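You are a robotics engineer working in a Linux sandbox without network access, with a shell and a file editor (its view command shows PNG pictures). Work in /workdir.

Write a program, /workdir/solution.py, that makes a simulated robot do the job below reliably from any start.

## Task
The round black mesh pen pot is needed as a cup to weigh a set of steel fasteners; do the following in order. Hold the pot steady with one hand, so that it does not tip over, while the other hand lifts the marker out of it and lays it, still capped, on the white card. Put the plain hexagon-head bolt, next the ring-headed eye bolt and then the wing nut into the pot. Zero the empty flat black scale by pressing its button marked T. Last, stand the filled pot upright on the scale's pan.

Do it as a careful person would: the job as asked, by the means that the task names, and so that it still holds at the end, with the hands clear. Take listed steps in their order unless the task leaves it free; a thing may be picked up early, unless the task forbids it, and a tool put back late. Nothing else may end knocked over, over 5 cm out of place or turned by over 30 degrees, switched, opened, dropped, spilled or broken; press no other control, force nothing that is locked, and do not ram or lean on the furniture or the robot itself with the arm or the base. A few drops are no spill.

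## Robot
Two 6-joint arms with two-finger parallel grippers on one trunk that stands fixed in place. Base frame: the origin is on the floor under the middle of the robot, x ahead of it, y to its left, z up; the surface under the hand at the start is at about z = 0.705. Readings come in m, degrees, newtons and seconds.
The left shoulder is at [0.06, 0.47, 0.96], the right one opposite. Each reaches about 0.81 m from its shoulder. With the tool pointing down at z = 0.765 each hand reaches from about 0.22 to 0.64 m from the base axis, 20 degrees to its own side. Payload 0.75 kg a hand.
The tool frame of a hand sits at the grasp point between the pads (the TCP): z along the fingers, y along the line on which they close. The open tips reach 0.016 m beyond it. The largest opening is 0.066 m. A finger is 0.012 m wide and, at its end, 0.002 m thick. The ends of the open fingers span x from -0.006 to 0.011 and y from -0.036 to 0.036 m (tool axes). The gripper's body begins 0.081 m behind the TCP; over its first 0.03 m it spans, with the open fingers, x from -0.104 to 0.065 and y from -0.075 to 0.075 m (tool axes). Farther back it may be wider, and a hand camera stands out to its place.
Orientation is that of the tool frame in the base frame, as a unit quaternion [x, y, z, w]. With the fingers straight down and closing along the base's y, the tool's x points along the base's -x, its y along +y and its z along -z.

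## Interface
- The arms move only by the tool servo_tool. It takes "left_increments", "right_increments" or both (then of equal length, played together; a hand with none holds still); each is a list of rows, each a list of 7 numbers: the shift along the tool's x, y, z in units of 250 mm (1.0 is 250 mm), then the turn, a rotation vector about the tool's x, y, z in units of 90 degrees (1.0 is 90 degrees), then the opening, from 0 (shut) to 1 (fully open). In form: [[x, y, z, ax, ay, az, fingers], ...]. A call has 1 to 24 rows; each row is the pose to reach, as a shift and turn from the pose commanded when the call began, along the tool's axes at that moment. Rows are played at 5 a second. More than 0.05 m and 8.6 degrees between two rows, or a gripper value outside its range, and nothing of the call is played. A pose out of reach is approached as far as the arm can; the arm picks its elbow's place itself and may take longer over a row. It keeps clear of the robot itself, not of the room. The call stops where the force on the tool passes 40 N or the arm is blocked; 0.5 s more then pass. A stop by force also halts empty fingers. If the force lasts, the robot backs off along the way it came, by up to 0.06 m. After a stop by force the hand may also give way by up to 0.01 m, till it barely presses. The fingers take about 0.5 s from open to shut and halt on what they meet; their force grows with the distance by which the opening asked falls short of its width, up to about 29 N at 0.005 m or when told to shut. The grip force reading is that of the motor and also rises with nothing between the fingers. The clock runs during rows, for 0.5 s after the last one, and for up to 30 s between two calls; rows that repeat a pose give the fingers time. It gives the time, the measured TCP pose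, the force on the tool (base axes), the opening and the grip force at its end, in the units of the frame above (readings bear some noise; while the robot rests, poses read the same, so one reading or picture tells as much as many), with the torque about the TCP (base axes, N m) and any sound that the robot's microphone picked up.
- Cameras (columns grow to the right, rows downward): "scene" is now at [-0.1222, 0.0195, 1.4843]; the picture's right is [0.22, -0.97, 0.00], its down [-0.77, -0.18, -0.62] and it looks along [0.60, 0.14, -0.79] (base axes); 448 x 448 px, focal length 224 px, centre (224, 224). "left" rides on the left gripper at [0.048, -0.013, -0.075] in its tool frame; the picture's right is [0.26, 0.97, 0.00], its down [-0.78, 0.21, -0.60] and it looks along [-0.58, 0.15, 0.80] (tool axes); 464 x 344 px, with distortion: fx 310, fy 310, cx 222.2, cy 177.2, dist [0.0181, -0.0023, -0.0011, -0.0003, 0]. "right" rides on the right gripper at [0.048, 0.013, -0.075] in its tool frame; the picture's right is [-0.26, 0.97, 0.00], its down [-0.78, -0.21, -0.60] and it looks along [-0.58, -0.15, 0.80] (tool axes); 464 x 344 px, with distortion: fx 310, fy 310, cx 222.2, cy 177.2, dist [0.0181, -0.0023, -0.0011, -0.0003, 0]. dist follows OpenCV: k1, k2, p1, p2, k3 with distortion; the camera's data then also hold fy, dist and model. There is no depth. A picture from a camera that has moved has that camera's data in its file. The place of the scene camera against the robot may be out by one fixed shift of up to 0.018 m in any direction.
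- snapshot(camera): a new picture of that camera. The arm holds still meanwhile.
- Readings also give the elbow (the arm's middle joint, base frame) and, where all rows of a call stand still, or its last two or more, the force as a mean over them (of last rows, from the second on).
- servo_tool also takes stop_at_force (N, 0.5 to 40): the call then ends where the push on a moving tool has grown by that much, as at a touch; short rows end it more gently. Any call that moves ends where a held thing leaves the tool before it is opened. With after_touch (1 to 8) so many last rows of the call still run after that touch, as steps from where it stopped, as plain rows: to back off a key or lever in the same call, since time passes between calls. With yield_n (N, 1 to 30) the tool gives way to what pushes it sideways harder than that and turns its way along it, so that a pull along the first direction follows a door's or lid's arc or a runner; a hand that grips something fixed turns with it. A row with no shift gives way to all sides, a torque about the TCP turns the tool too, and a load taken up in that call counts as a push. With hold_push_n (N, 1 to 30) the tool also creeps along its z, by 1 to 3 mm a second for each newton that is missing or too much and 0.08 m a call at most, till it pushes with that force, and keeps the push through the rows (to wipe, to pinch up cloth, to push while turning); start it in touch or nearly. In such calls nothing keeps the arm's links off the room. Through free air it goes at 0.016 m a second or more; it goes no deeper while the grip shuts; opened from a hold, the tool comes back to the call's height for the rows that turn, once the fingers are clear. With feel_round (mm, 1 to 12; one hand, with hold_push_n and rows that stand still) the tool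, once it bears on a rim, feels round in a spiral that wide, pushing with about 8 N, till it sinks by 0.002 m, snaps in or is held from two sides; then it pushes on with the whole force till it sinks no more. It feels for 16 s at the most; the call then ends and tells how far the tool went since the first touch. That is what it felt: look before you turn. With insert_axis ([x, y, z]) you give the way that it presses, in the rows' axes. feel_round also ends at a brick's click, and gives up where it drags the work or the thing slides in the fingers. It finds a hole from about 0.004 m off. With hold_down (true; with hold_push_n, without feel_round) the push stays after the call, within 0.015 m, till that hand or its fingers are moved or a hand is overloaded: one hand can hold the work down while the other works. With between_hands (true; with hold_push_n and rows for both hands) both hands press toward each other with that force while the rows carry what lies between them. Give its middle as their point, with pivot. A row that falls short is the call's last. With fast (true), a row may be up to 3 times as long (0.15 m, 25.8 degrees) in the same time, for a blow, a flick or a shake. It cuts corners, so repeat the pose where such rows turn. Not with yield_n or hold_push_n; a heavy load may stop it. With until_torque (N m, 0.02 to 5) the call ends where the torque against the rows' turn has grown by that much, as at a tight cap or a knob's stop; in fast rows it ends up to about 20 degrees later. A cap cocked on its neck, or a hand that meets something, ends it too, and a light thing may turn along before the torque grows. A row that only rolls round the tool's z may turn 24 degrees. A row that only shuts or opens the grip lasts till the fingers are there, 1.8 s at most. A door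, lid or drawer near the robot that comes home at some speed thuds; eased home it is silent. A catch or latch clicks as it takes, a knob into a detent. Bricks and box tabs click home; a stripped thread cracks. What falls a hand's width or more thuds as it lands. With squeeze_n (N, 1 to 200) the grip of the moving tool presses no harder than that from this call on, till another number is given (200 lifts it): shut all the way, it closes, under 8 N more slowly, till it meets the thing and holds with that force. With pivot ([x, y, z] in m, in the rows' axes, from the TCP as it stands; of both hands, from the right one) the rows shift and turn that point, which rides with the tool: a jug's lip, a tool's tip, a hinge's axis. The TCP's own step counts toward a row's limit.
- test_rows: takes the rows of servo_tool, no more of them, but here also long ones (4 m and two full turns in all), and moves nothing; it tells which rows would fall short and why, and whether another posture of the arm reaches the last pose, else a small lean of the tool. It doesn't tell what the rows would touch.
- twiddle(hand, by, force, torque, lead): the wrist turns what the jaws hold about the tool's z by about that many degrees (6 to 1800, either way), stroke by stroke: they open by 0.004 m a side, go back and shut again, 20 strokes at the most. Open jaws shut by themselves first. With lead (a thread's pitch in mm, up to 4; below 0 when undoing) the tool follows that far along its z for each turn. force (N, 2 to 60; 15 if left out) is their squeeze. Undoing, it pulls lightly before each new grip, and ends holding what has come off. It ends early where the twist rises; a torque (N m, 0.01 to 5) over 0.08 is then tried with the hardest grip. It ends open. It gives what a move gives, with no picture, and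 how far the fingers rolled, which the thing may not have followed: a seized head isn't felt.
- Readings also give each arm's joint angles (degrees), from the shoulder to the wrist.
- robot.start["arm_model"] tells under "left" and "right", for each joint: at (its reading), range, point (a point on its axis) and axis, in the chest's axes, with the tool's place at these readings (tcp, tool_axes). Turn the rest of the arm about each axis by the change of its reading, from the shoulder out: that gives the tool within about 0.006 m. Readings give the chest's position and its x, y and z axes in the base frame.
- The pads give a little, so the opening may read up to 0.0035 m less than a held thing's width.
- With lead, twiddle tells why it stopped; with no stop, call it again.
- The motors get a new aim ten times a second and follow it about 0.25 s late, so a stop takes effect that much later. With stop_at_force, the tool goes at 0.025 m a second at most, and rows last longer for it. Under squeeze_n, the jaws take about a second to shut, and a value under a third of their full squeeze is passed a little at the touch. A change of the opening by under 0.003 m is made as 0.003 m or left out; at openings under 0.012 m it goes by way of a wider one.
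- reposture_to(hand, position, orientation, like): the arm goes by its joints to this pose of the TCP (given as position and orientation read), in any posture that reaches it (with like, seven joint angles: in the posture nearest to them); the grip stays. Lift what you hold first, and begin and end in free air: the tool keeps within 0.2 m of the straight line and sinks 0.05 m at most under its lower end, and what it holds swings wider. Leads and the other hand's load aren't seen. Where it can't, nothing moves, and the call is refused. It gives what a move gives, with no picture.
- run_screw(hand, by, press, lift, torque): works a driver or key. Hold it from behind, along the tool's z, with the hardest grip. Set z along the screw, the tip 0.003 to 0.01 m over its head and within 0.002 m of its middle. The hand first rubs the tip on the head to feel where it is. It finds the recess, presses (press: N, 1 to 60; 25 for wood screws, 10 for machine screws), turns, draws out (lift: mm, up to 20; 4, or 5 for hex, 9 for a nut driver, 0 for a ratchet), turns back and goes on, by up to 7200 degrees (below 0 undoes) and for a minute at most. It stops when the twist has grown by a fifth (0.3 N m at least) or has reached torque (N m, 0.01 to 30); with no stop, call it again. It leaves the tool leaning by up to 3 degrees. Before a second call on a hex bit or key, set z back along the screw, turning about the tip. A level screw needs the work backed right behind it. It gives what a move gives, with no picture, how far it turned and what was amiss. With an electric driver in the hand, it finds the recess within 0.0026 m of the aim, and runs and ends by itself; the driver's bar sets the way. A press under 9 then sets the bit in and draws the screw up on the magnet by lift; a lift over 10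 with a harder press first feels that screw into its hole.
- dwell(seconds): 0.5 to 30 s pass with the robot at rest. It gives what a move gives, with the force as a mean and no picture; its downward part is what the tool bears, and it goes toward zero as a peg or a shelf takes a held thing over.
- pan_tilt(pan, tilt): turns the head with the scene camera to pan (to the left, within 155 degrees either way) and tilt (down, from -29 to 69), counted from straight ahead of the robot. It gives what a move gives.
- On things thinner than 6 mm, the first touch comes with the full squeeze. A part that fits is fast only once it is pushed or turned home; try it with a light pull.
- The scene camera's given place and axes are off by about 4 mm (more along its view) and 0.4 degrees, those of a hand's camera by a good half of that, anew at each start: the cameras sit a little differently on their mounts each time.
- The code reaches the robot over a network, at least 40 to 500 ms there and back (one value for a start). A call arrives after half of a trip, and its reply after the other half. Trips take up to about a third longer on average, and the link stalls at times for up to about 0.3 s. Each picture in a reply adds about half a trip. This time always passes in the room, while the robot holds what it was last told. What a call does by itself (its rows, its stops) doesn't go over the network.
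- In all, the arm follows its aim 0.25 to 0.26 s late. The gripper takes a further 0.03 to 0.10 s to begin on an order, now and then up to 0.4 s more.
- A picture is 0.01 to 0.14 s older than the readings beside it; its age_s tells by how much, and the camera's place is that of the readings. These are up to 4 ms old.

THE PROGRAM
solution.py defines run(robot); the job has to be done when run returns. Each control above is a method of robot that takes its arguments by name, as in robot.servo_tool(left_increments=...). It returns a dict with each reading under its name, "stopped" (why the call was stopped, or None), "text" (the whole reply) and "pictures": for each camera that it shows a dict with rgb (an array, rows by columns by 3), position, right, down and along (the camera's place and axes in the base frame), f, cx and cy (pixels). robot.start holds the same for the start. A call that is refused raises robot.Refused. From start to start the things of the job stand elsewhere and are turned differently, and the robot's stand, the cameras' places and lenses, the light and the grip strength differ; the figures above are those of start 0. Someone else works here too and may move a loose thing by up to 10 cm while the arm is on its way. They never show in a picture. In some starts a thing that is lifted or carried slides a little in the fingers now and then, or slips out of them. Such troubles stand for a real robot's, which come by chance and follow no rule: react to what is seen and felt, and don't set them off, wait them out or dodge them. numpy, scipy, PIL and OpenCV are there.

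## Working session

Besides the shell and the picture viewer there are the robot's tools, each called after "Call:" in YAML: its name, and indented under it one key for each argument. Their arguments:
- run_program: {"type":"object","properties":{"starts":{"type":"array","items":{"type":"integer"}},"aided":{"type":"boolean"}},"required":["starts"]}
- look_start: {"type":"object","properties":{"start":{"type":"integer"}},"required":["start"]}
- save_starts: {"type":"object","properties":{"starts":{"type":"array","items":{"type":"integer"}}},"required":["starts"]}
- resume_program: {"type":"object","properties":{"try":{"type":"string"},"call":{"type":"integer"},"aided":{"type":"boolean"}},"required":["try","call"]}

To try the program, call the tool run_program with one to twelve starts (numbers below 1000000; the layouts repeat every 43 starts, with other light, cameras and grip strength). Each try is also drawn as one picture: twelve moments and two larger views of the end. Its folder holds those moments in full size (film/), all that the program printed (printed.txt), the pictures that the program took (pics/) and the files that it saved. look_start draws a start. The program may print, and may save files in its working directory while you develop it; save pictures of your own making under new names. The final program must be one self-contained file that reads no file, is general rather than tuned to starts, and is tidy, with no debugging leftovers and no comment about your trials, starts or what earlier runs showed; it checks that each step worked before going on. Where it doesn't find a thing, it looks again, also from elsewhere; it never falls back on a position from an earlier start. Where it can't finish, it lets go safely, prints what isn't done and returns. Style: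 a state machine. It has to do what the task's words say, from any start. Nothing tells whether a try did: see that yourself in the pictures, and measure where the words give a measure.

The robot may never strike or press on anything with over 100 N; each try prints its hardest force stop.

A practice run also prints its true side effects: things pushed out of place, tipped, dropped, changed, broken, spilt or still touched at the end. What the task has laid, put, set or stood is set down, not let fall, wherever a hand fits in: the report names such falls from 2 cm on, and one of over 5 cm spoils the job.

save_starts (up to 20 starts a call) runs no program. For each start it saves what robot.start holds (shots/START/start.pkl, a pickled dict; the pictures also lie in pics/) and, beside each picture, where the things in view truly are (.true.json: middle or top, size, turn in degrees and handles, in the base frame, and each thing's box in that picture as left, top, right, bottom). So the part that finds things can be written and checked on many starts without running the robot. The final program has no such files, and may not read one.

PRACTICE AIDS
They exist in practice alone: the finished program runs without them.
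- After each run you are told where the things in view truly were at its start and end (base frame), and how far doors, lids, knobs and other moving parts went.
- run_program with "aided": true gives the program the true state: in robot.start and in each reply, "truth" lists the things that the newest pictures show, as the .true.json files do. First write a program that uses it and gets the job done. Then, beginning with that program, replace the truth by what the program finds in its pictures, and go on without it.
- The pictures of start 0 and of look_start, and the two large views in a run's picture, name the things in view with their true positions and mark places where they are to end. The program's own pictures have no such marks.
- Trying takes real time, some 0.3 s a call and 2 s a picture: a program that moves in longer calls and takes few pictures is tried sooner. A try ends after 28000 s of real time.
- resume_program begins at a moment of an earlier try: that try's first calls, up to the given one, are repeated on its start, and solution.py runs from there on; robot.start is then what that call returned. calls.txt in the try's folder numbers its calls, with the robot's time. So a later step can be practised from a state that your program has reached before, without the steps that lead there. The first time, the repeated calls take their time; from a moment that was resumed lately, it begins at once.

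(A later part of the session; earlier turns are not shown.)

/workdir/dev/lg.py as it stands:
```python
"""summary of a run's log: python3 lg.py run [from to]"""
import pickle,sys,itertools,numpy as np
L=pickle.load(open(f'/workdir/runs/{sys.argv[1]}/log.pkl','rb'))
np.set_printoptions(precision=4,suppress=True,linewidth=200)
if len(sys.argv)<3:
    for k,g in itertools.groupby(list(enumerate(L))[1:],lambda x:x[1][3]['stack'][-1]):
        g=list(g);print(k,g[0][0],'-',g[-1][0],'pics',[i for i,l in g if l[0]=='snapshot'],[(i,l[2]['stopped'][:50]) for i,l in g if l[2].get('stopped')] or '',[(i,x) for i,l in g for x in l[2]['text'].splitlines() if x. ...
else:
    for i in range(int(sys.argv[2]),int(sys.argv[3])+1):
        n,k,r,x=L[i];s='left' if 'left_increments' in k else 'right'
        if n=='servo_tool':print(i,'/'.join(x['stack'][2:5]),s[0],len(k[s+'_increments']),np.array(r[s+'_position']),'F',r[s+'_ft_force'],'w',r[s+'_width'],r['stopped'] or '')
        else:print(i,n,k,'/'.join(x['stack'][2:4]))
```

```bash
cd /workdir; cat parts/p7_worker.py
```

```text
# ---------------------------------------------------------------------------------------------
# The robot at the table: moves that keep clear of what is known, and looks that add to it
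# ---------------------------------------------------------------------------------------------

# How each thing is looked at: the height aimed at, the radius to be seen and the camera's distances.
LOOKS = {"scale": (0.018, 0.11, (0.32, 0.38)),
         "card": (0.0, 0.07, (0.24, 0.29)),
         "pot": (0.09, 0.05, (0.19, 0.24, 0.29)),
         "close": (0.005, 0.035, (0.19, 0.23)),
         "wide": (0.005, 0.08, (0.30, 0.36))}
STANDING_SCORE, LYING_SCORE = 0.15, 0.3   # from which the marker counts as found in the pot and on the table
RIM_SCORE = 0.55                          # and the pot on the scale


class Worker:
    """The skills that the job's states are made of."""

    def __init__(self, robot):
        self.body, self.bench = Body(robot), Bench()
        self.arms = self.body.arms
        self.things = self.bench.things
        self.doubted = set()      # things that have to be looked for before they are used
        self.misses = Counter()   # of grips, by thing and hand
        self.alarms = {}          # where things were expected and not seen, in the present step

    def holding(self, name):
        return next((arm for arm in self.arms.values() if arm.held == name), None)

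    def free_arms(self, target):
        """The arms that hold nothing, the nearest first."""
        nearest = [self.arms[SIDES[i]] for i in np.argsort(shoulder_distances(target))]
        return [arm for arm in nearest if not arm.held]

    def space(self, arm, *touching):
        """What an arm has to keep clear of in a job for which the other one is parked, unless that is in use."""
        other = self.body.other(arm)
        obstacles = [DECK, *arm_obstacles(other.side, other.q if other.held else parking(other.side), other.width),
                     *self.bench.obstacles(touching)]
        touched = [self.bench.obstacle("pot")] if "pot" in touching else []
        (touched if "table" in touching else obstacles).append(table_top)
        return Space(arm, obstacles, self.bench.clutter, touched)

    def route(self, arm, goal):
        arm.rise()
        obstacles = [DECK, table_top, *self.body.other(arm).obstacles(), *self.bench.obstacles()]
        arm.swing(plan_route(arm, goal, Space(arm, obstacles, self.bench.clutter)))

    def park(self, arm, loaded=False):
        if (not arm.held or loaded and arm.held != "pot") and travel(arm.q, parking(arm.side)) > 0.4:
            self.route(arm, parking(arm.side))

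    def go(self, arm, p, R):
        self.park(self.body.other(arm))
        self.route(arm, inverse(arm.side, p, R))

    def approach(self, plan, hover, opening=None, above=ABOVE):
        """Bring a hand straight down to that height over its planned pose. Gives the arm."""
        arm = self.arms[plan.side]
        arm.rise()
        arm.order = arm.order if opening is None else opening
        self.go(arm, plan.p + above, plan.R)
        arm.way_out = plan.p + above, plan.R
        arm.slide(plan.p + hover * UP, plan.R)
        return arm

    # Looking

    def look_at(self, target, kind, arms=None, shunned=()):
        """Take a picture of a place with the first of the arms that can get there."""
        height, radius, distances = LOOKS[kind]
        target = np.r_[target[:2], min(target[2], TABLE + SCALE_HEIGHT) + height]
        for arm in arms or self.free_arms(target):
            arm.rise()
            arm.order = arm.order if arm.held else FULL_OPENING
            screens = self.space(arm, *[kind, "marker"] * (kind == "pot"), "scale", *FASTENERS, "table").obstacles
            barred = list(shunned)
            for _ in range(3):
                with suppress(NoWay):
                    plan = plan_look(arm, self.space(arm), target, radius, distances, screens, barred)
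                    barred.append(unit(plan.p + plan.R @ CAMERA_AT[arm.side] - target))
                    self.go(arm, plan.p, plan.R)
                    return self.body.look(arm.side)
        raise NoWay("no hand can get near enough to look")

    def update(self, view, name, reach=0.16):
        """Take a thing's place from a picture. Gives the sighting, if there is one."""
        known = self.things.get(name)
        if name == "card" and "marker" in self.things:
            view.blind |= view.cover([corners_of(self.things["marker"])], 4)
        sighting = sight(view, name, known, reach)
        if sighting:
            self.things[name] = sighting.thing
            if name == "scale" and known and not sighting.shows_display:
                sighting.thing.yaw += np.pi * round((known.yaw - sighting.thing.yaw) / np.pi)
            if name == "pot" and known and self.bench.marker:
                self.bench.marker = self.bench.marker.moved(sighting.thing.p - known.p)
        return sighting

    def locate(self, name, arms=None, shunned=()):
        """Look for the scale, the card or the pot from one side after the other. Gives its sighting.

        After two looks in vain the arms clear the scene camera's view, and what that shows will do.
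        """
        shunned = list(shunned)
        for attempt in range(5):
            for arm in self.arms.values() if attempt == 2 else ():
                self.park(arm, loaded=True)
            afar = None
            if attempt or name not in self.things:
                afar = self.update(self.body.look("scene"), name, 1.0 if attempt > 1 else 0.16)
            known, sighting = self.things.get(name), None
            target = known.p if known else self.bench.next_to_search(self.things["pot"].p, 0.25)
            with suppress(NoWay):
                view = self.look_at(target, name if known and attempt != 3 else "wide", arms, shunned)
                sighting = self.update(view, name)
                self.bench.take_in(view)
                if not sighting or sighting.thing.shift_from(known or sighting.thing) < 0.02:
                    shunned.append(unit(view.pose()[0] - target))
            sighting = sighting or (afar if attempt > 1 else None)
            if sighting and (name != "scale" or sighting.shows_display or attempt > 2):
                self.doubted.discard(name)
                return sighting
        raise Setback(f"the {name} cannot be found")

    def known(self, name, arms=None):
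        """The scale, the card or the pot; it is looked for first if its place is in doubt."""
        if name in self.doubted or name not in self.things:
            self.locate(name, arms)
        return self.things[name]

    def confirm(self, arm, name, spot=(0, 0)):
        """Check from where the hand is that a thing has stayed in place.

        Gives how far from its expected place the hand sees that spot of it.
        """
        expected = self.things[name]
        own = Sighting(self.body.look(arm.side), expected)
        if own.agrees(expected) and own.firmness > 2:
            return own.thing.point(*spot) - expected.point(*spot)
        if not own.agrees(expected) and not Sighting(self.body.look("scene"), expected).agrees(expected):
            self.raise_alarm(name)
        return np.zeros(3)

    def raise_alarm(self, name):
        """Have a thing looked for anew, unless that has been done and it was found in this very place."""
        if name not in self.alarms or self.alarms[name].shift_from(self.things[name]) > 0.008:
            self.alarms[name] = self.things[name]
            self.doubted.add(name)
            raise Setback(f"the {name} is not seen in its place")

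    def study_marker(self, arms):
        """Look at the pot from two sides for the marker in it. Gives the pictures."""
        views, shunned = [], [self.bench.marker.axis] if self.bench.marker else []
        while len(views) < 2:
            pot = self.things["pot"]
            if self.holding("pot"):
                sighting = Sighting(self.look_at(pot.p, "pot", arms, shunned), pot)
                self.things["pot"] = sighting.thing if sighting.agrees(pot) else pot
            else:
                sighting = self.locate("pot", arms, shunned)
                views = views if sighting.thing.shift_from(pot) < 0.01 or len(shunned) > 3 else []
            views.append(sighting.view)
            shunned.append(unit(sighting.view.pose()[0] - pot.point(0, 0, POT_HEIGHT)))
        return views

    def search_marker(self, centre, looks):
        """Look for the marker on the table, ever farther from a place. Tells whether two looks in a row agreed."""
        self.things.pop("marker", None)
        self.bench.doubt(centre, 0.45)
        last = None
        while last or looks > 0:
            looks -= 1
            target, kind = (last.p, "card") if last else (self.bench.next_to_search(centre, 0.12), "wide")
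            try:
                view = self.look_at(target, kind)
            except NoWay:
                last = None
                continue
            marker = marker_lying(view, last and last.p)
            if last and marker.score >= LYING_SCORE and marker.shift_from(last) < 0.015:
                self.things["marker"], self.bench.marker = marker, None
                return True
            self.bench.take_in(view)
            last = marker if marker.score >= LYING_SCORE and looks > -2 else None
        return False

    def search(self, name, centre, radius, looks=18):
        """Look for a fastener, first where there are clues to it, till a close look bears out a clue.

        Gives that sighting or None, and the poorer glimpses of it on the way.
        """
        visited, sides, glimpses = [], [], []
        for attempt in range(looks):
            clue = self.bench.clue(name, visited, 0.5 if attempt % 3 == 2 else 0.8, centre, radius)
            target = clue.p if clue else self.bench.next_to_search(centre, radius)
            shunned = [side for place, side in zip(visited, sides) if np.linalg.norm(place - target) < 0.04]
            visited.append(target)
            try:
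                view = self.look_at(target, "close" if clue else "wide", shunned=shunned)
            except NoWay:
                sides.append(UP)
                continue
            sides.append(unit(view.pose()[0] - target))
            shown = [thing for thing in self.bench.take_in(view) if thing.name == name]
            found = self.things.get(name)
            if clue and found in shown and found.shift_from(clue) < 0.03 and view.pixel_size(found.p) < 0.0009:
                return found, glimpses
            glimpses += shown
            if clue and clue.name == name and clue.score >= SURE and not attempt:
                centre, radius = clue.p, 0.12
                self.bench.doubt(centre, 0.13)
        return None, glimpses

    # Handling

    def pinch(self, plan, squeezes):
        """Take the pot by its wall. Gives the arm."""
        arm = self.approach(plan, 0.05, PINCH_OPENING)
        shift = self.confirm(arm, "pot")
        arm.slide(plan.p + shift + 0.03 * UP, plan.R, within=0.002)
        arm.slide(plan.p + shift, plan.R, speed=0.008, within=0.002)
        arm.settle()
        arm.grip("pot", squeezes)
        return arm

    def see_again(self, arm, thing):
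        """Check from just above a thing that it still lies there. Gives its place as seen from there."""
        if thing.name == "marker":
            self.confirm(arm, "marker")
            return thing
        view = self.body.look(arm.side)
        seen = Oddness(view, Grid.around(thing.p, 0.1, 0.001), self.bench.hidden(view)).follow(thing) or thing
        if seen.score < 0.5 or seen.shift_from(thing) > 0.012:
            self.raise_alarm(thing.name)
            return thing
        return seen

    def pick(self, plan, thing):
        """Take a thing that lies on the table with the fingertips, and lift it."""
        grip = GRIPS[thing.form]
        arm = self.approach(plan, HOVER, grip.opening)
        seen = self.see_again(arm, thing)
        p = plan.p + seen.p - thing.p
        self.misses[thing.name, arm.side] += 1
        # A hand that leans sideways meets the table early with its lower finger, so it shuts in two stages.
        roll = abs(plan.R[2, 1])
        for opening, above in ((grip.opening, 0.008), (grip.thickness + 0.007, 0.0))[:1 + (roll > 0.15)]:
            if opening != arm.order:
                arm.set_fingers(opening)
            if arm.lower(p + (opening - grip.thickness) / 2 * roll * UP, plan.R, above) > 0.007:
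                raise Setback(f"the {arm.side} hand met something over the {thing.name}")
        arm.grip(thing.name)
        arm.load = held_points(seen, p, plan.R)
        self.bench.forget(thing, thing.name)
        arm.rise()
        arm.check_hold()
        self.misses[thing.name, arm.side] -= 1

    def set_down(self, arm, p, R):
        """Lower what the hand holds till it bears in this pose, let go of it and rise.

        What can roll is let go with the fingertips clear of the table, and they leave it slowly.
        """
        arm.lower(p, R, above=0.014, below=0.014, ease=0.004)
        if arm.held != "pot":
            arm.slide(arm.pose[0] + 0.002 * UP, R, speed=0.003, tries=0)
        arm.check_hold()
        arm.release(0.016)
        arm.slide(arm.pose[0] + 0.016 * UP, R, speed=0.003, tries=0)
        arm.rise()

    def put_back(self, arm):
        """Free a hand safely: what it holds is set down where it was taken or was meant to lie."""
        p, R = arm.rest
        if arm.held == "pot" and not len(arm.load):
            arm.release(0.016)
            arm.rise()
            self.doubted.add("pot")
            return
        if arm.held == "pot":
            arm.slide(p + (POT_TRAVEL - self.things["pot"].p[2]) * UP, R, speed=0.012)
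            arm.way_out = p + ABOVE, R
        else:
            self.approach(Plan(0, arm.side, p, R), HOVER)
        self.set_down(arm, p, R)

    def carry_pot(self, carry, onto=None):
        """Stand the pot in another place: on the table, or on the thing that is named."""
        arm = self.pinch(carry.pinch, (GENTLE_SQUEEZE, FULL_SQUEEZE))
        p, R = arm.rest
        pot = self.things["pot"]
        arm.load, arm.way_out = (rod(pot.p, pot.p + POT_HEIGHT * UP, POT_RADIUS, 16) - p) @ R, None
        self.doubted.add("pot")
        arm.slide(p + (POT_TRAVEL - pot.p[2]) * UP, R, speed=0.008, within=0.005)
        arm.check_hold()
        p, R = carry.setting.p, carry.setting.R
        arm.slide(p + (POT_TRAVEL - carry.foot[2]) * UP, R, speed=0.012)
        arm.check_hold()
        if onto:
            self.confirm(arm, onto)
        arm.way_out = p + ABOVE, R
        self.set_down(arm, p, R)
        self.things["pot"] = Thing("pot", carry.foot, 0.0, level=carry.foot[2])
```

```bash
cd /workdir; cat parts/p8_job.py; cat dev/ed.py; cat dev/build.py
```

```text
# ---------------------------------------------------------------------------------------------
# The job
# ---------------------------------------------------------------------------------------------

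State = Enum("State", "SURVEY FIND_MARKER HOLD_POT TAKE_MARKER PICK_MARKER LAY_MARKER CHECK_MARKER END_MARKER "
                      "FIND_FASTENER PICK_FASTENER MOVE_POT INSERT_FASTENER CHECK_FASTENER ZERO_SCALE WEIGH_POT "
                      "CHECK_POT DONE")
# The state that follows a setback; where none is named the same state is tried again.
AFTER_SETBACK = {State.HOLD_POT: State.FIND_MARKER, State.TAKE_MARKER: State.FIND_MARKER,
                 State.PICK_MARKER: State.FIND_MARKER, State.CHECK_MARKER: State.FIND_MARKER,
                 State.PICK_FASTENER: State.FIND_FASTENER, State.CHECK_FASTENER: State.FIND_FASTENER,
                 State.MOVE_POT: State.FIND_FASTENER, State.WEIGH_POT: State.CHECK_POT}
STEPS = {"marker": "the marker is not on the card", "bolt": "the bolt is not in the pot",
         "eye bolt": "the eye bolt is not in the pot", "wing nut": "the wing nut is not in the pot",
         "scale": "the scale is not zeroed", "pot": "the pot is not on the scale"}
SURVEY_LOOKS = 7        # with each hand
MOST_SETBACKS = 8       # in one step
CAP_WITH_RIM = 0.0204   # the opening from which the fingers have caught the pot's rim along with the cap
AWKWARD = 9.0           # the cost of a fastener's plan from which the pot is rather moved first

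Fetch = namedtuple("Fetch", "cost grip")


class Job(Worker):
    """The state machine. Each state is the method of its name, which gives the next state."""

    def __init__(self, robot):
        super().__init__(robot)
        # A fit on a picture that shows nothing usable fails with one of the last two.
        self.troubles = (Setback, robot.Refused, ValueError, LookupError)
        self.steps = list(STEPS)   # what is still to do
        self.setbacks = Counter()
        self.sightings, self.survey_views = [], []
        self.lost_at = {}          # where things were last in a hand
        self.carry = None          # a planned move of the pot
        self.pot_moves = Counter()
        self.covered = 0.0         # the share of the pot's floor that was covered after the last fastener

    def run(self):
        state = State.SURVEY
        while state != State.DONE and self.setbacks[self.steps[0]] <= MOST_SETBACKS:
            try:
                state = getattr(self, state.name.lower())()
            except self.troubles as trouble:
                print(f"{state.name}: {trouble}")
                self.setbacks[self.steps[0]] += 1
                self.carefully(self.recover)
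                state = AFTER_SETBACK.get(state, state)
        self.leave()
        print("Not done: " + "; ".join(STEPS[step] for step in self.steps) if self.steps else "The job is done.")

    def finish_step(self):
        self.steps.pop(0)
        self.alarms.clear()

    def carefully(self, action, arms=None):
        """Do something with each arm, twice if the first try fails."""
        for arm in arms or self.arms.values():
            for _ in range(2):
                try:
                    action(arm)
                    break
                except self.troubles as trouble:
                    print(trouble)

    def recover(self, arm):
        """After a setback: notice what has slipped, stand a lifted pot back, and return to free air."""
        if arm.held:
            arm.set_fingers(0)
        if arm.held and not arm.fits(arm.held):
            self.lost_at[arm.held] = arm.fingertips
            self.bench.doubt(arm.pose[0], 0.2)
            self.doubted |= {arm.held} & {"pot"}
            arm.way_out = arm.way_out or (arm.pose[0] + 0.03 * UP, arm.pose[1])
            arm.release(0.02)
        if arm.held != "pot":
            arm.rise()
        elif len(arm.load) or self.setbacks["marker"] % 3 == 0 and not self.holding("marker"):
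            self.put_back(arm)

    def leave(self):
        for name in (*FASTENERS, "marker", "pot"):
            if arm := self.holding(name):
                self.carefully(self.put_back, [arm])
        self.carefully(self.park)

    # Calibration

    def survey(self):
        """Let both hands look at the scale, the pot and the card in many postures, and calibrate by that."""
        for arm in self.arms.values():
            self.park(arm)
        self.body.call("pan_tilt", pan=(0, 12, -12)[self.setbacks["marker"] % 3], tilt=50)
        scene = self.body.look("scene")
        self.sightings += [s for name in CONVINCING if (s := sight(scene, name))]
        rough = {name: outline_guesses(scene, name)[0] for name in ("scale", "pot")}
        rough.update({s.thing.name: s.thing for s in self.sightings if s.view is scene})
        self.survey_views.append(scene)
        marks = {side: FingerMarks(self.survey_with(arm, rough)) for side, arm in self.arms.items()}
        things, kept = calibrate(self.body.cameras, self.sightings, marks)
        counts = Counter(s.view.camera.name for s in kept)
        if not {"scale", "pot"} <= set(things) or min(counts[side] for side in SIDES) < 6:
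            raise Setback("too little was seen to calibrate the arms")
        for camera in self.body.cameras.values():
            camera.calibrated = True
        self.things.update(things)
        views = [s.view for s in kept if s.thing.name == "pot"]
        self.bench.marker = marker_in_pot(views, things["pot"])
        for view in self.survey_views:
            self.bench.take_in(view)
        return State.HOLD_POT if self.bench.marker.score >= STANDING_SCORE else State.FIND_MARKER

    def survey_with(self, arm, rough):
        views = []
        arm.order = FULL_OPENING
        used = [view.q for view in self.survey_views if view.camera is arm.camera]
        for k in range(3 * SURVEY_LOOKS):
            if len(views) == SURVEY_LOOKS:
                break
            target = list(rough.values())[k % len(rough)].p
            try:
                plan = plan_survey_look(arm, self.space(arm), target, used + [view.q for view in views])
                self.go(arm, plan.p, plan.R)
            except NoWay:
                continue
            views.append(self.body.look(arm.side))
            for name in CONVINCING:
                if sighting := sight(views[-1], name, rough.get(name), 0.12):
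                    self.sightings.append(sighting)
                    rough.setdefault(name, sighting.thing)
        if not views:
            raise Setback(f"the {arm.side} hand cannot look at the things")
        self.survey_views += views
        return views

    # The marker

    def find_marker(self):
        if self.holding("marker"):
            return State.LAY_MARKER
        if "marker" not in self.lost_at or not self.search_marker(self.lost_at["marker"], 3):
            if not self.bench.potted:
                marker = marker_in_pot(self.study_marker(None), self.things["pot"])
                self.bench.marker = marker if marker.score >= STANDING_SCORE else None
            if self.bench.marker:
                return State.TAKE_MARKER if self.holding("pot") else State.HOLD_POT
            if not self.search_marker(self.lost_at.get("marker", self.things["pot"].p), 14):
                raise Setback("the marker cannot be found")
        self.locate("card")
        return State.END_MARKER if self.marker_on_card() else State.PICK_MARKER

    def marker_on_card(self):
        """Just after laying it, its middle has to be well inside the card's edges."""
        card, marker = self.things["card"], self.things["marker"]
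        margin = (0.01, 0.004) if self.bench.potted else (0.03, 0.014)
        return np.all(np.abs((marker.p - card.p) @ card.axes)[:2] < np.subtract(CARD_HALF, margin))

    def takings(self, arm):
        return plan_takings(self.space(arm, "marker"), self.space(arm, "marker", "table"), self.bench.marker,
                            self.known("card"))

    def hold_pot(self):
        plan = cheapest(lambda arm: plan_hold(self.space(arm, "pot"), self.things["pot"], self.bench.marker,
                                              self.takings(self.body.other(arm))), self.arms.values())
        self.pinch(plan, (GENTLE_SQUEEZE, 2 * GENTLE_SQUEEZE))
        return State.TAKE_MARKER

    def take_marker(self):
        holder = self.holding("pot")
        arm = self.body.other(holder)
        views, pot = self.study_marker([arm]), self.things["pot"]
        planned = self.bench.marker = marker_in_pot(views, pot)
        try:
            takings = self.takings(arm)
            cost = costs_beside(takings, holder.obstacles())
            best = self.space(arm).best(takings.p, takings.R, cost, "take the marker beside the other hand")
        except NoWay:
            self.park(arm)
            self.put_back(holder)
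            raise
        (before, at, _, lifted, laid), R = best.p, best.R[0]
        arm.order = MARKER_OPENING
        self.go(arm, before, R)
        arm.slide(before, R)
        marker = self.bench.marker = marker_in_pot(views + [self.body.look(arm.side)], pot)
        shift = marker.point(MARKER_HOLD) - planned.point(MARKER_HOLD)
        if marker.score < STANDING_SCORE or np.linalg.norm(shift) > 0.012:
            raise Setback("the marker is not where it was")
        arm.way_out = before, R
        for higher in (0.0, 0.004):
            arm.slide(at + shift + higher * marker.axis, R, speed=0.01, within=0.002)
            arm.grip("marker", (GENTLE_SQUEEZE, FULL_SQUEEZE))
            if higher or arm.width < CAP_WITH_RIM:
                break
            arm.release(MARKER_OPENING - arm.width)
        holder.check_hold()
        arm.load, arm.rest = held_marker(marker, *arm.pose), (laid, best.R[-1])
        arm.way_out, self.bench.marker = (lifted + shift, R), None
        arm.slide(*arm.way_out, speed=0.01, within=0.008)
        arm.way_out = None
        arm.check_hold()
        return State.LAY_MARKER

    def pick_marker(self):
        marker, card = self.things["marker"], self.known("card")

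        def fetch(grip):
            space = self.space(self.arms[grip.side], "marker", "table")
            laying = space.best(*laying_poses(space, card, held_points(marker, grip.p, grip.R)), "reach the card")
            return Fetch(grip.cost + laying.cost, grip)

        self.lost_at["marker"] = marker.p
        self.pick(cheapest(fetch, self.grips(marker)).grip, marker)
        return State.LAY_MARKER

    def lay_marker(self):
        if not (arm := self.holding("marker")):
            return State.FIND_MARKER
        space = self.space(arm, "table")
        p, R, cost = laying_poses(space, self.known("card", [arm]), arm.load)
        plan = space.best(p, R, cost + 0.2 * travel(inverse(arm.side, p, R), arm.q), "reach the card")
        arm.rest = plan.p, plan.R
        self.approach(plan, 0.05)
        arm.check_hold()
        self.set_down(arm, plan.p + self.confirm(arm, "card"), plan.R)
        self.lost_at["marker"] = self.things["card"].p
        return State.CHECK_MARKER

    def check_marker(self):
        card = self.known("card")
        view = self.look_at(card.p, "card")
        marker = self.things["marker"] = marker_lying(view, card.p)
        if not self.update(view, "card"):
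            self.locate("card")
        if marker.score < LYING_SCORE or not self.marker_on_card():
            del self.things["marker"]
            raise Setback("the marker is not seen on the card")
        self.bench.take_in(view)
        return State.END_MARKER

    def end_marker(self):
        if holder := self.holding("pot"):
            self.park(self.body.other(holder))
            self.put_back(holder)
        self.finish_step()
        return State.FIND_FASTENER if self.steps else State.DONE

    # The fasteners

    def grips(self, thing):
        """The few best ways in which the free hands can take a thing from the table."""
        plans = [plan._replace(cost=plan.cost + 3 * self.misses[thing.name, arm.side])
                 for arm in self.free_arms(thing.p) for plan in grip_plans(self.space(arm, thing.name, "table"), thing)]
        return sorted(plans, key=lambda plan: plan.cost)[:5]

    def plan_fetch(self, thing):
        """The grip with which a fastener is best brought into the pot."""
        def fetch(grip):
            insertion = plan_insertion(self.space(self.arms[grip.side], thing.name, "pot"), self.things["pot"],
                                       held_points(thing, grip.p, grip.R), GRIPS[thing.form].thickness)
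            return Fetch(grip.cost + insertion.cost, grip)

        return cheapest(fetch, self.grips(thing))

    def plan_carry_to(self, goal):
        return cheapest(lambda arm: plan_carry(self.space(arm, "pot"), self.things["pot"], goal), self.arms.values())

    def plan_making_room(self, thing):
        """The move of the pot after which a fastener is fetched best; its cost is that of both."""
        pot = self.things["pot"]

        def move(goal):
            carry = self.plan_carry_to(goal)
            self.things["pot"] = Thing("pot", carry.foot, 0.0)
            try:
                return carry._replace(cost=3.0 + 0.3 * carry.cost + self.plan_fetch(thing).cost)
            finally:
                self.things["pot"] = pot

        return cheapest(move, self.bench.places_for_pot())

    def find_fastener(self):
        name = self.steps[0]
        if self.holding(name):
            return State.INSERT_FASTENER
        pot, lost_at = self.known("pot"), self.lost_at.get(name)
        off_pot = level_distance(lost_at, pot.p) if lost_at is not None and lost_at[2] > TABLE + 0.04 else np.inf
        if off_pot < 0.07 and self.pot_has_gained(name):
            return self.count_in(name)
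        found, glimpses = self.search(name, pot.p, 0.25) if lost_at is None else self.search(name, lost_at, 0.12)
        if found := found or self.bench.agreed_place(glimpses):
            self.things[name] = found
            return State.PICK_FASTENER
        if off_pot < POT_INSIDE:   # it left the hand over the pot's mouth and is nowhere on the table
            return self.count_in(name)
        raise Setback(f"the {name} cannot be found")

    def pick_fastener(self):
        thing = self.things[self.steps[0]]
        plans = []
        for planner in (self.plan_fetch, self.plan_making_room)[:1 if self.pot_moves[thing.name] > 1 else 2]:
            with suppress(NoWay):
                plans += [planner(thing)] if not plans or plans[0].cost > AWKWARD else []
        if not plans:
            raise Setback(f"neither hand can bring the {thing.name} to the pot")
        plan = min(plans, key=lambda plan: plan.cost)
        if isinstance(plan, Carry):
            self.carry = plan
            return State.MOVE_POT
        self.lost_at[thing.name] = thing.p
        self.pick(plan.grip, thing)
        return State.INSERT_FASTENER

    def move_pot(self):
        self.carry_pot(self.carry)
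        self.pot_moves[self.steps[0]] += 1
        return State.FIND_FASTENER

    def insert_fastener(self):
        if not (arm := self.holding(self.steps[0])):
            return State.FIND_FASTENER
        pot = self.known("pot")
        plan = plan_insertion(self.space(arm, "pot"), pot, arm.load, arm.width)
        hover = pot.p[2] + POT_HEIGHT + 0.02 - place(plan.p, plan.R, arm.points())[:, 2].min()
        self.approach(plan, hover, above=(hover + 0.025) * UP)
        arm.check_hold()
        p = plan.p + self.confirm(arm, "pot")
        arm.slide(p + (hover - 0.012) * UP, plan.R, within=0.002)
        arm.slide(p, plan.R, speed=0.008)
        last_look = Sighting(self.body.look("scene"), pot)
        if last_look.in_sight >= 8 and last_look.support < 0:
            self.raise_alarm("pot")
        arm.check_hold()
        self.lost_at[arm.held] = arm.fingertips
        arm.release(letting_go(arm.load, arm.width) - arm.width)
        arm.rise()
        return State.CHECK_FASTENER

    def check_fastener(self):
        """A fastener that was let go in the pot may be hidden by the others; then it must not lie round it."""
        name = self.steps[0]
        if not self.pot_has_gained(name):
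            pot = self.things["pot"]
            self.bench.doubt(pot.p, 0.18)
            found, _ = self.search(name, pot.p, 0.1, 7)
            if found and found.shift_from(pot) < 0.22:
                raise Setback(f"the {name} lies beside the pot")
        return self.count_in(name)

    def pot_has_gained(self, name):
        """Whether more of the pot's floor is covered than before, and the fastener is not seen on the table."""
        sighting = self.locate("pot")
        covered = covered_floor(sighting.view, sighting.thing)
        gained = covered is not None and covered > self.covered + 0.035 and name not in self.things
        self.covered = covered if gained else self.covered
        return gained

    def count_in(self, name):
        self.bench.potted.append(name)
        self.things.pop(name, None)
        self.finish_step()
        return State.FIND_FASTENER if self.steps[0] in FASTENERS else State.ZERO_SCALE

    # The scale

    def zero_scale(self):
        scale = self.locate("scale").thing
        plan = cheapest(lambda arm: plan_press(self.space(arm, "scale"), scale), self.arms.values())
        arm = self.approach(plan, 0.04, 0.0)
        p = plan.p + self.confirm(arm, "scale", BUTTON_AT)
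        self.body.sounds.clear()
        arm.lower(p, plan.R, until="click")
        for _ in range(6):
            if not self.body.heard("click"):
                arm.push_down(0.0015)
        arm.push_down(0.003)
        arm.rise()
        if not self.body.heard("click"):
            raise Setback("the button did not click")
        self.finish_step()
        return State.WEIGH_POT

    def weigh_pot(self):
        if self.things["pot"].p[2] == TABLE:
            self.locate("pot")
        pan = self.known("scale").point(*PAN_AT, SCALE_HEIGHT)
        try:
            carry = self.plan_carry_to(pan)
        except NoWay:
            self.carry_pot(cheapest(self.plan_carry_to, self.bench.places_for_pot()))
            raise
        self.carry_pot(carry, "scale")
        return State.CHECK_POT

    def check_pot(self):
        shunned = []
        for _ in range(2):
            view = self.look_at(self.known("scale").p, "scale", shunned=shunned)
            self.update(view, "scale")
            scale = self.things["scale"]
            pan = scale.point(*PAN_AT, SCALE_HEIGHT)
            pot = pot_on_scale(view, pan)
            if pot.score >= RIM_SCORE and np.all(np.abs((pot.p - scale.p) @ scale.axes)[:2] < SCALE_HALF):
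                self.things["pot"] = pot
                break
            shunned.append(unit(view.pose()[0] - pan))
        else:
            self.things["pot"] = Thing("pot", self.things["pot"].p, 0.0)
        if self.things["pot"] is not pot or np.linalg.norm(pot.p - pan) > 0.035:
            self.setbacks["pot"] += 1
            return State.WEIGH_POT
        self.finish_step()
        self.steps.append("marker")   # it has to be on the card still
        return State.CHECK_MARKER


def run(robot):
    Job(robot).run()
def sub(f,*pairs):
    f='/workdir/parts/'+[x for x in __import__('os').listdir('/workdir/parts') if x.startswith(f)][0]
    s=open(f).read()
    for a,b in pairs:
        assert s.count(a)==1,(f,s.count(a),a)
        s=s.replace(a,b)
    open(f,'w').write(s)
def cut(f,start,end,new):
    """replace from start up to (not including) end"""
    f='/workdir/parts/'+[x for x in __import__('os').listdir('/workdir/parts') if x.startswith(f)][0]
    s=open(f).read();assert s.count(start)==1,(start,s.count(start));a=s.index(start);b=s.index(end,a+1) if end else len(s)
    open(f,'w').write(s[:a]+new+s[b:])
import glob,sys
s='\n\n'.join(open(f).read() for f in sorted(glob.glob('/workdir/parts/p*.py')))
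for extra in sys.argv[1:]: s+='\n\n'+open(f'/workdir/dev/{extra}.py').read()
open('/workdir/solution.py','w').write(s.rstrip('\n')+'\n')
compile(s,'solution','exec');print(len(s.splitlines()),'lines')
```

```bash
cd /workdir; cat parts/p5b_plans.py | sed -n 1,359p
```

```text
# ---------------------------------------------------------------------------------------------
# Planning: each plan is the cheapest of many candidate postures that are in reach and clear
# ---------------------------------------------------------------------------------------------

class Setback(Exception):
    """A step did not work; the state machine decides how to go on."""


class NoWay(Setback):
    """No plan was found."""


Plan = namedtuple("Plan", "cost side p R")   # a tool pose for one hand

OPEN_SIGHT = np.array([-0.006, 0, 0.02])   # toward where a camera sees best, in tool axes, with the fingers open
FULL_SIGHT = np.array([0.022, 0, 0.02])    # and with something between them
JOINT_WEIGHT = np.array([2, 2, 2, 0.7, 1, 0.5])
NO_LOAD = np.zeros((0, 3))
ABOVE = 0.08 * UP   # from where a hand comes straight down on its work


def travel(a, b):
    return np.linalg.norm((a - b) * JOINT_WEIGHT, axis=-1)


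class Space:
    """What one arm has to keep clear of. Its fingers, though nothing else, may meet what is `touched`."""

    def __init__(self, arm, obstacles, clutter, touched=()):
        self.side, self.stops = arm.side, arm.stops
        self.obstacles, self.clutter, self.touched = list(obstacles), clutter, list(touched)

    def cost(self, p, R, opening, base=0.0, load=NO_LOAD, room=0.025, keep=400):
        """The base cost plus how cramped each pose is; infinite where it is impossible or not among the best."""
        q = inverse(self.side, p, R)
        margin = joint_margin(q)
        strain = 2 * shortfall(margin, 12 * DEG) + shortfall(q[:, 2] - JOINT_LOW[2], STRETCHED - JOINT_LOW[2])
        strain += sum(8 * shortfall(travel(q, stop), 0.8) for stop in self.stops)
        cost = np.where(margin > 0, base + strain, np.inf)
        order = np.argsort(cost)[:np.isfinite(cost).sum()]
        result = np.full(len(q), np.inf)
        for chosen in np.array_split(order, len(order) // keep + 1) if len(order) else []:
            if result.min() + 1 < cost[chosen[0]]:
                break
            body = arm_gap(self.side, q[chosen], BODY_POINTS, self.obstacles + self.touched)
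            fingers = gap(place(p[chosen], R[chosen], np.vstack([finger_points(opening), load])), self.obstacles)
            crowded = self.clutter(place(p[chosen], R[chosen], hand_points(opening))).min(-1)
            cramp = 8 * shortfall(body, room) + 8 * shortfall(fingers, room / 2) + 3 * shortfall(crowded, 0.025)
            result[chosen] = np.where((body > room / 3) & (fingers > room / 10), cost[chosen] + cramp, np.inf)
        return result

    def best(self, p, R, cost, what):
        if not np.isfinite(cost).any():
            raise NoWay(f"the {self.side} hand has no way to {what}")
        i = cost.argmin()
        return Plan(cost[i], self.side, p[i], R[i])


def reach_cost(side, p, R):
    """The cost of a pose in free air, by its joints alone."""
    margin = joint_margin(inverse(side, p, R))
    return np.where(margin > 0, shortfall(margin, 10 * DEG), np.inf)


def look_poses(side, target, distances, leans, sight):
    """Tool poses in which a hand's camera sees the target, and the directions from it to the camera."""
    distance, lean, azimuth, roll = choices(distances, np.multiply(leans, DEG), np.arange(0, 360, 30) * DEG,
                                            np.arange(0, 360, 20) * DEG)
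    back = np.cos(lean)[:, None] * UP + np.sin(lean)[:, None] * heading(azimuth)
    R = tool_frame(-back, heading(roll)) @ tool_frame(sight - CAMERA_AT[side], np.eye(3)[1]).T
    p = target + distance[:, None] * back - R @ CAMERA_AT[side]
    usable = np.isfinite(reach_cost(side, p, R)) & ((lean > 0) | (azimuth == 0))
    return p[usable], R[usable], back[usable]


def parking(side):
    p = np.array([0.3, 0.44 * np.sign(SHOULDER[side][1]), 1.05])
    return inverse(side, p, tool_frame([0.15, 0, -1], np.eye(3)[1]))


def plan_survey_look(arm, space, target, used):
    """A safe posture for looking at the target that differs most from those already used."""
    p, R, _ = look_poses(arm.side, target, (0.3, 0.38), (0, 20, 35, 45), OPEN_SIGHT)
    q = inverse(arm.side, p, R)
    safe = (arm_gap(arm.side, q, arm.points(), space.obstacles) > 0.04) & (np.abs(q[:, 3]) < 80 * DEG) & (p[:, 0] < 0.6)
    safe &= q[:, 2] > STRETCHED
    novelty = np.min([travel(q, other) for other in used], 0) if used else 0
    return space.best(p, R, np.where(safe, 0.2 * travel(q, arm.q) - novelty, np.inf), "look")


def plan_look(arm, space, target, radius, distances, screens, shunned=()):
    """A pose from which the camera sees all within radius of the target, past the screening obstacles,
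    as steeply as may be and not from the shunned directions."""
    p, R, back = look_poses(arm.side, target, distances, (0, 12, 24, 34, 44), FULL_SIGHT if arm.held else OPEN_SIGHT)
    if not len(p):
        raise NoWay(f"the {arm.side} hand cannot get near enough to look")
    eye, aims = p + R @ CAMERA_AT[arm.side], np.vstack([target, target + ring(radius, 0.0, 4)[0]])
    rays = aims[:, None] + np.linspace(0.04, 1, 17)[:, None] * (eye[:, None] - aims)[:, :, None]
    base = (0.25 * travel(inverse(arm.side, p, R), arm.q) + 6 * (1 - back[:, 2])
            + 4 * np.linalg.norm(eye - target, axis=-1) + 2 * (gap(rays, screens) < 0.008).sum(-1)
            + 0.4 * (space.clutter(rays).min(-1) < 0).sum(-1))
    for direction in shunned:
        base += 6 * shortfall(np.linalg.norm(back - direction, axis=-1), 40 * DEG)
    return space.best(p, R, space.cost(p, R, max(arm.order, arm.width), base, arm.load, room=0.06), "look")


RAISED = ((0, 0), (7, 0), (16, 0), (28, 0), (35, 25))   # degrees at the shoulder and at the elbow


def plan_route(arm, goal, space, wanted=0.035):
    """Postures through which the arm gets to the goal: straight, or raised or drawn in on the way."""
    start, points, obstacles = arm.q, arm.points(), space.obstacles + space.touched
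    end_gaps = arm_gap(arm.side, np.array([start, goal]), points, obstacles)

    def waypoints(q):
        p, R = forward(arm.side, q)
        inward = unit((SHOULDER[arm.side] - p) * (1, 1, 0))
        drawn_in = inverse(arm.side, p + np.array([-0.07 * R[:, 2], 0.09 * inward + 0.02 * UP]), R)
        raised = q + np.array([(0, -up, bend, 0, 0, 0) for up, bend in RAISED]) * DEG
        return np.clip([*raised, *drawn_in], JOINT_LOW, JOINT_HIGH)

    paths = np.array([(start, first, last, goal) for first in waypoints(start) for last in waypoints(goal)])
    lengths = travel(paths[:, 1:], paths[:, :-1])
    best, best_cost = None, np.inf
    for path, length in sorted(zip(paths, lengths), key=lambda pair: pair[1].sum()):
        if length.sum() >= best_cost:
            break
        fine = np.vstack([np.linspace(a, b, 2 + int(n / 0.06)) for a, b, n in zip(path, path[1:], length)])
        p, R = forward(arm.side, fine)
        needed = np.minimum(wanted, np.min(end_gaps + 0.3 * np.linalg.norm(p[:, None] - p[[0, -1]], axis=-1), 1))
        lack = np.max(needed - arm_gap(arm.side, fine, points, obstacles))
        cost = length.sum() + 300 * max(lack - 0.003, 0) + 3 * shortfall(space.clutter(place(p, R, points)).min(), 0.03)
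        if lack < 0.02 and cost < best_cost:
            best, best_cost = path[1:], cost
    if best is None:
        raise NoWay(f"the {arm.side} arm has no clear way")
    return best


# How each thing that lies on the table is gripped: where along it, its height and thickness there, the
# opening to come with, the best pitch (wrist toward its x), and how far askew the fingers may shut on it.
Grip = namedtuple("Grip", "spot height thickness opening pitch skew")
GRIPS = {"bolt": Grip(0.012, 0.006, 0.010, 0.028, 30 * DEG, 30 * DEG),
         "eye bolt": Grip(0.020, 0.004, 0.008, 0.026, 33 * DEG, 30 * DEG),
         "wing nut": Grip(0.0, 0.005, 0.012, 0.030, 0.0, 45 * DEG),
         "tipped wing nut": Grip(0.0, 0.005, 0.010, 0.030, 0.0, 20 * DEG),
         "marker": Grip(0.0, 0.009, 0.018, 0.038, 0.0, 15 * DEG)}
HOVER = 0.035
RELEASE = 0.008   # by how much the fingers open in the pot


def grip_plans(space, thing):
    """The best ways to grip a thing that lies on the table with the fingertips, each with another pitch."""
    grip = GRIPS[thing.form]
    pitch, roll, skew, facing = choices(np.arange(-44, 45, 11) * DEG, np.arange(-36, 37, 6) * DEG,
                                        np.linspace(-grip.skew, grip.skew, 7), (-1, 1))
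    along = heading(thing.yaw + skew)
    R = spin(roll[:, None] * along) @ tool_frame(-np.cos(pitch)[:, None] * UP - np.sin(pitch)[:, None] * along,
                                                 facing[:, None] * np.cross(UP, along))
    ends = finger_corners(grip.thickness)[:, 0].reshape(-1, 3) - FINGER_END
    end_height = -place(np.zeros(3), R, ends)[..., 2].min(-1)
    # With the head behind the fingers the grip is nearer to it, so that more of the shank goes ahead.
    spot = np.where(pitch < 0, min(grip.spot, 0.008), grip.spot)
    end = thing.point(0, 0, grip.height) + np.outer(spot, heading(thing.yaw))
    p = end + ((end_height - grip.height) / R[:, 2, 2])[:, None] * R[..., 2] - R @ FINGER_END
    base = (np.abs(pitch - grip.pitch) / (60 * DEG) + (pitch / (42 * DEG)) ** 6 + (skew / grip.skew) ** 2
            + (roll / (grip.thickness * 1500 * DEG)) ** 2 + reach_cost(space.side, p + ABOVE, R))
    cost = space.cost(p, R, grip.opening, base)
    best = [np.where(pitch == value, cost, np.inf).argmin() for value in np.unique(pitch[np.isfinite(cost)])]
    return sorted((Plan(cost[i], space.side, p[i], R[i]) for i in best), key=lambda plan: plan.cost)


def held_points(thing, p, R):
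    """Where a fastener's corners are in the tool frame, once the fingers have shut on it and lined it up."""
    along = unit(np.cross(R[:, 1], UP))
    along *= np.sign(along @ heading(thing.yaw))
    spot = (p + R @ FINGER_END - thing.p) @ heading(thing.yaw)
    lined_up = Thing(thing.form, thing.p + spot * (heading(thing.yaw) - along), np.arctan2(along[1], along[0]))
    aside = (lined_up.point(spot, 0, GRIPS[thing.form].height) - p) @ R[:, 1]
    return (corners_of(lined_up) - p) @ R - (0, aside, 0)


def letting_go(load, width):
    """The opening at which all of the load that lies behind the fingertips can fall past them."""
    return max(width + RELEASE, 2 * np.abs(load[load[:, 2] < TIP - 0.01, 1]).max(initial=0) + RELEASE / 2)


def plan_insertion(space, pot, load, width):
    """The pose that brings the load deepest into the pot, with the fingers free to let go of it."""
    opening = letting_go(load, width)
    R = pointing_down(*choices(np.arange(0, 360, 20) * DEG, np.arange(1, 66, 9) * DEG,
                               np.arange(0, 360, 20) * DEG))
    R = R[np.isfinite(reach_cost(space.side, pot.p + POT_HEIGHT * UP, R))]
    middle, points = (load.min(0) + load.max(0)) / 2, np.vstack([load, finger_points(opening)])
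    poses = []
    for share in (0.0, 0.4, 0.7, 0.85, 1.0):
        anchor = share * middle + (1 - share) * np.array([0, 0, -0.012])
        around = place(np.zeros(3), R, points - anchor)
        radius = level_distance(around)
        level = np.where(np.abs(radius - POT_RADIUS + 0.002) < 0.0065, POT_HEIGHT + 0.005, 0.03)
        level[:, :len(load)] = 0.025
        height = (level - around[..., 2]).max(1)
        play = POT_INSIDE - radius[:, :len(load)].max(1)
        fall = height + R[:, 2] @ (middle - anchor)
        base = 40 * fall + 5 * shortfall(play, 0.014) + 3 * shortfall(POT_HEIGHT - fall, 0.03)
        poses.append((pot.p + height[:, None] * UP - R @ anchor, R, np.where(play > 0.002, base, np.inf)))
    p, R, base = (np.concatenate(column) for column in zip(*poses))
    base = base + reach_cost(space.side, p + 0.11 * UP, R)
    return space.best(p, R, space.cost(p, R, opening, base, room=0.02), "reach into the pot")


def plan_press(space, scale):
    """The pose in which the shut fingertips rest on the scale's button."""
    yaw, lean, azimuth = choices(np.arange(0, 360, 20) * DEG, np.array([1, 12, 24, 34]) * DEG,
                                 np.arange(0, 360, 30) * DEG)
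    R = pointing_down(yaw, lean, azimuth)
    p = scale.point(*BUTTON_AT, BUTTON_HEIGHT) + 0.005 * np.sin(lean)[:, None] * UP - R @ FINGER_END
    base = ((lean / (15 * DEG)) ** 2 + 0.3 * np.abs(inverse(space.side, p, R)[:, 5])
            + reach_cost(space.side, p + ABOVE, R))
    return space.best(p, R, space.cost(p, R, 0.0, base), "reach the button")


PINCH_OPENING = 0.028
POT_TRAVEL = TABLE + 0.046   # the level on which the pot is carried


def pinch_poses(space, pot, depth, most_tilt):
    """Poses with one finger in the pot and one outside, their tips that deep; with their costs."""
    bearing, tilt, facing = choices(np.arange(0, 360, 12) * DEG, np.linspace(-most_tilt, most_tilt, 13), (-1, 1))
    outward, onward = heading(bearing), heading(bearing + np.pi / 2)
    R = tool_frame(np.sin(tilt)[:, None] * onward - np.cos(tilt)[:, None] * UP, facing[:, None] * outward)
    # The stretch of the flat finger that meets the round wall is centred on the pinch's bearing.
    z = np.linspace(TIP, -0.04, 57)
    edges = np.vstack([np.c_[np.interp(-z, -FINGER[:, 0], FINGER[:, k]), 0 * z, z] for k in (1, 2)]) - FINGER_END
    edges = place(np.zeros(3), R, edges)
    ahead = np.where(edges[..., 2] < depth, dot(edges, onward[:, None]), np.nan)
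    low, high = np.nanmin(ahead, 1), np.nanmax(ahead, 1)
    radius = (POT_RADIUS + np.sqrt(POT_INSIDE ** 2 - np.minimum((high - low) / 2, 0.03) ** 2)) / 2
    p = (pot.p + radius[:, None] * outward - ((low + high) / 2)[:, None] * onward + (POT_HEIGHT - depth) * UP
         - R @ FINGER_END)
    base = (tilt / (28 * DEG)) ** 2 + reach_cost(space.side, p + ABOVE, R)
    return p, R, space.cost(p, R, PINCH_OPENING, base, keep=1000)


Carry = namedtuple("Carry", "cost pinch setting foot")   # the poses at both ends, and the pot's new place


def plan_carry(space, pot, goal):
    """The best pinch and the pose with which one hand stands the pot at the goal, or very near it."""
    p, R, cost = pinch_poses(space, pot, 0.022, 48 * DEG)
    space.best(p, R, cost, "pinch the pot")
    p, R, cost = (values[np.isfinite(cost)] for values in (p, R, cost))
    yaw, nearer = choices(np.arange(-75, 76, 15) * DEG, (0.0, 0.015))
    feet = goal + nearer[:, None] * unit((SHOULDER[space.side] - goal) * (1, 1, 0))

    def carried(share, lift):
        swivel = turn(2, share * yaw)
        return pot.p + share * (feet - pot.p) + lift * UP + apply(swivel, (p - pot.p)[:, None]), swivel @ R[:, None]

    base = (yaw / (60 * DEG)) ** 2 + 30 * nearer + reach_cost(space.side, *carried(1, 0))
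    base += sum(reach_cost(space.side, *carried(share, 0.06)) for share in (0.33, 0.66, 1))
    rows, way = np.arange(len(p)), base.argmin(1)
    end_p, end_R = (values[rows, way] for values in carried(1, 0))
    cost = space.cost(end_p, end_R, PINCH_OPENING, cost + base[rows, way], keep=1000)
    setting, i = space.best(end_p, end_R, cost, "carry the pot there"), cost.argmin()
    return Carry(cost[i], Plan(cost[i], space.side, p[i], R[i]), setting, feet[way[i]])


MARKER_OPENING = 0.042
MARKER_PAD = np.array([0.003, 0.0, 0.009])   # where the marker's axis crosses the pads
MARKER_HOLD = 0.013                          # and how far that is from the cap's end


def marker_lift(marker):
    """The move that takes the marker out of the pot: steeper than its axis, so that it leaves the rim."""
    return 0.125 * unit(marker.axis + 0.6 * UP)


def held_marker(marker, p, R):
    """Where the marker's corners are in the tool frame, once the fingers have shut on its cap and lined it up."""
    axis = unit(marker.axis @ R * (1, 0, 1))
    return Marker((marker.point(MARKER_HOLD) - p) @ R * (1, 0, 1) + MARKER_HOLD * axis, axis, marker.score).corners()


def laying_poses(space, card, load):
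    """Poses that lay the marker, whose corners in the tool frame are the load, on the card; with costs."""
    middle = load.mean(0)
    axis = np.linalg.svd(load - middle, full_matrices=False)[2][0]
    skew, half, roll = choices(np.arange(-45, 46, 15) * DEG, (0, np.pi), np.arange(-36, 37, 12) * DEG)
    along = heading(card.yaw + skew + half)
    R = spin(roll[:, None] * along) @ tool_frame(along, UP) @ tool_frame(axis, -UP).T
    p = card.p + (CARD_HEIGHT + MARKER_RADIUS) * UP - R @ middle
    base = (skew / (22 * DEG)) ** 2 + (roll / (22 * DEG)) ** 2 + reach_cost(space.side, p + ABOVE, R)
    return p, R, space.cost(p, R, 0.036, base)


Takings = namedtuple("Takings", "side cost p R")   # rows of poses: before the grip, grip, half up, up, card


def plan_takings(space, table_space, marker, card):
    """Ways to take the marker by its cap and lay it on the card."""
    angle, bearing, facing = choices(np.arange(45, 96, 10) * DEG, np.arange(0, 360, 12) * DEG, (-1, 1))
    aside = heading(bearing) @ tool_frame(marker.axis, np.eye(3)[1]).T
    z = -np.cos(angle)[:, None] * marker.axis - np.sin(angle)[:, None] * aside
    R = tool_frame(z, facing[:, None] * np.cross(marker.axis, aside))
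    p, lift = marker.point(MARKER_HOLD) - R @ MARKER_PAD, marker_lift(marker)
    path = np.stack([p - 0.05 * z + 0.015 * UP, p, p + lift / 2, p + lift], 1)
    base = ((angle - 75 * DEG) / (35 * DEG)) ** 2 + 1.5 * (1 + z[:, 2])
    cost = base + reach_cost(space.side, path[:, 2:], R[:, None]).sum(1)
    for k in (0, 1):
        cost = space.cost(path[:, k], R, MARKER_OPENING, cost, keep=1000)
    cost = space.cost(p, R, 2 * MARKER_RADIUS, cost, room=0.014, keep=1000)
    options, layings = [], {}
    for i in np.argsort(cost)[:min(np.isfinite(cost).sum(), 60)]:
        if (angle[i], facing[i]) not in layings:
            layings[angle[i], facing[i]] = laying_poses(table_space, card, (marker.corners() - p[i]) @ R[i])
        lay_p, lay_R, lay_cost = layings[angle[i], facing[i]]
        other_way = dot(lay_R[..., 0], lay_R[lay_cost.argmin(), :, 0]) < 0
        for k in {lay_cost.argmin(), np.where(other_way, lay_cost, np.inf).argmin()}:
            if np.isfinite(lay_cost[k]):
                options.append((cost[i] + lay_cost[k], np.vstack([path[i], lay_p[k]]), [R[i]] * 4 + [lay_R[k]]))
    if not options:
        raise NoWay(f"the {space.side} hand has no way to take the marker to the card")
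    return Takings(space.side, *map(np.array, zip(*options)))


def costs_beside(takings, holder, below=np.inf):
    """The costs of the takings next to the arm that holds the pot; those not below the limit are left out."""
    hopeful, cost = takings.cost < below, np.full(len(takings.cost), np.inf)
    if hopeful.any():
        q = inverse(takings.side, takings.p[hopeful], takings.R[hopeful])
        room = arm_gap(takings.side, q, hand_points(MARKER_OPENING), holder).min(1)
        cost[hopeful] = np.where(room > 0.01, takings.cost[hopeful] + 10 * shortfall(room, 0.035), np.inf)
    return cost


def plan_hold(space, pot, marker, takings):
    """The pinch that steadies the pot and leaves the most room for the marker and the hand that takes it."""
    p, R, cost = pinch_poses(space, pot, 0.015, 60 * DEG)
    rising = [marker.moved(share * marker_lift(marker)).obstacle() for share in (0, 0.3, 0.6, 1)]
    cost = cost + 8 * shortfall(gap(place(p, R, hand_points(0.01)), rising), 0.025)
    total = np.full(len(p), np.inf)
    for i in np.argsort(cost)[:np.isfinite(cost).sum()]:
        holder = arm_obstacles(space.side, inverse(space.side, p[i], R[i]), 0.01)
        total[i] = cost[i] + costs_beside(takings, holder, total.min() - cost[i]).min()
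    return space.best(p, R, total, "hold the pot beside the other hand")


def cheapest(planner, options):
    """The cheapest of the plans that the planner makes for the options."""
    plans, trouble = [], NoWay("there is nothing to choose from")
    for option in options:
        try:
            plans.append(planner(option))
        except NoWay as setback:
            trouble = setback
    if not plans:
        raise trouble
    return min(plans, key=lambda plan: plan.cost)
```

```bash
cd /workdir; ls runs | tail -30; cat dev/t43.py; cat dev/t45.py
```

```text
017_start118
018_start116
019_start125
019_start126
019_start128
019_start129
019_start131
019_start134
020_start125
021_start215
021_start216
021_start217
021_start218
021_start219
021_start220
021_start221
021_start222
021_start223
021_start224
021_start225
021_start226
022_start217
022_start219
022_start220
023_start217
023_start231
023_start236
023_start253
023_start262
023_start263
"""calls around a stop: t43.py run side from to"""
from off import *
L=pickle.load(open(f'/workdir/runs/{sys.argv[1]}/log.pkl','rb'));s=sys.argv[2]
for i in range(int(sys.argv[3]),int(sys.argv[4])+1):
    n,a,r,x=L[i]
    if s+'_increments' not in a:print(i,n);continue
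    inc=np.array(a[s+'_increments'])
    print(i,'/'.join(x['stack'][2:4]),len(inc),np.round(np.array(r[s+'_position'])*1e3,1),'F',r[s+'_ft_force'],'w',r[s+'_width'],r[s+'_joint angles'],(r['stopped'] or '')[:20],np.round(inc[-1][:3]*250,1),[(t['name'][:1],t['centre'],t.get('tilt')) for t in r.get('truth',[]) if t['name'] in sys.argv[5:]])
"""how the pot moves while it is held for the marker"""
from off import *
for d in sum([sorted(glob.glob('/workdir/runs/%s_*'%b)) for b in sys.argv[1:]],[]):
    L=pickle.load(open(d+'/log.pkl','rb'));z=[];ti=[]
    for n,k,r,x in L:
        if x and x['step']==['marker'] and x['stack'][-1]!='check_marker':
            for t in r.get('truth',[]):
                if t['name']=='pen pot':z.append(t['centre'][2]);ti.append(t.get('tilt',0))
    print(d[-8:],'%.0f/%d'%(1e3*(max(z)-.754),max(ti)),end='; ')
```

```bash
cd /workdir/dev; python3 lg.py 023_start263 | grep -n -i "weigh\|pinch" | head -60
```

```text
32:weigh_pot 290 - 324 pics [291, 297, 318]  
35:weigh_pot 342 - 372 pics [343, 346, 367]  
38:weigh_pot 389 - 420 pics [390, 396, 415]  
41:weigh_pot 437 - 473 pics [438, 445, 464]  
```

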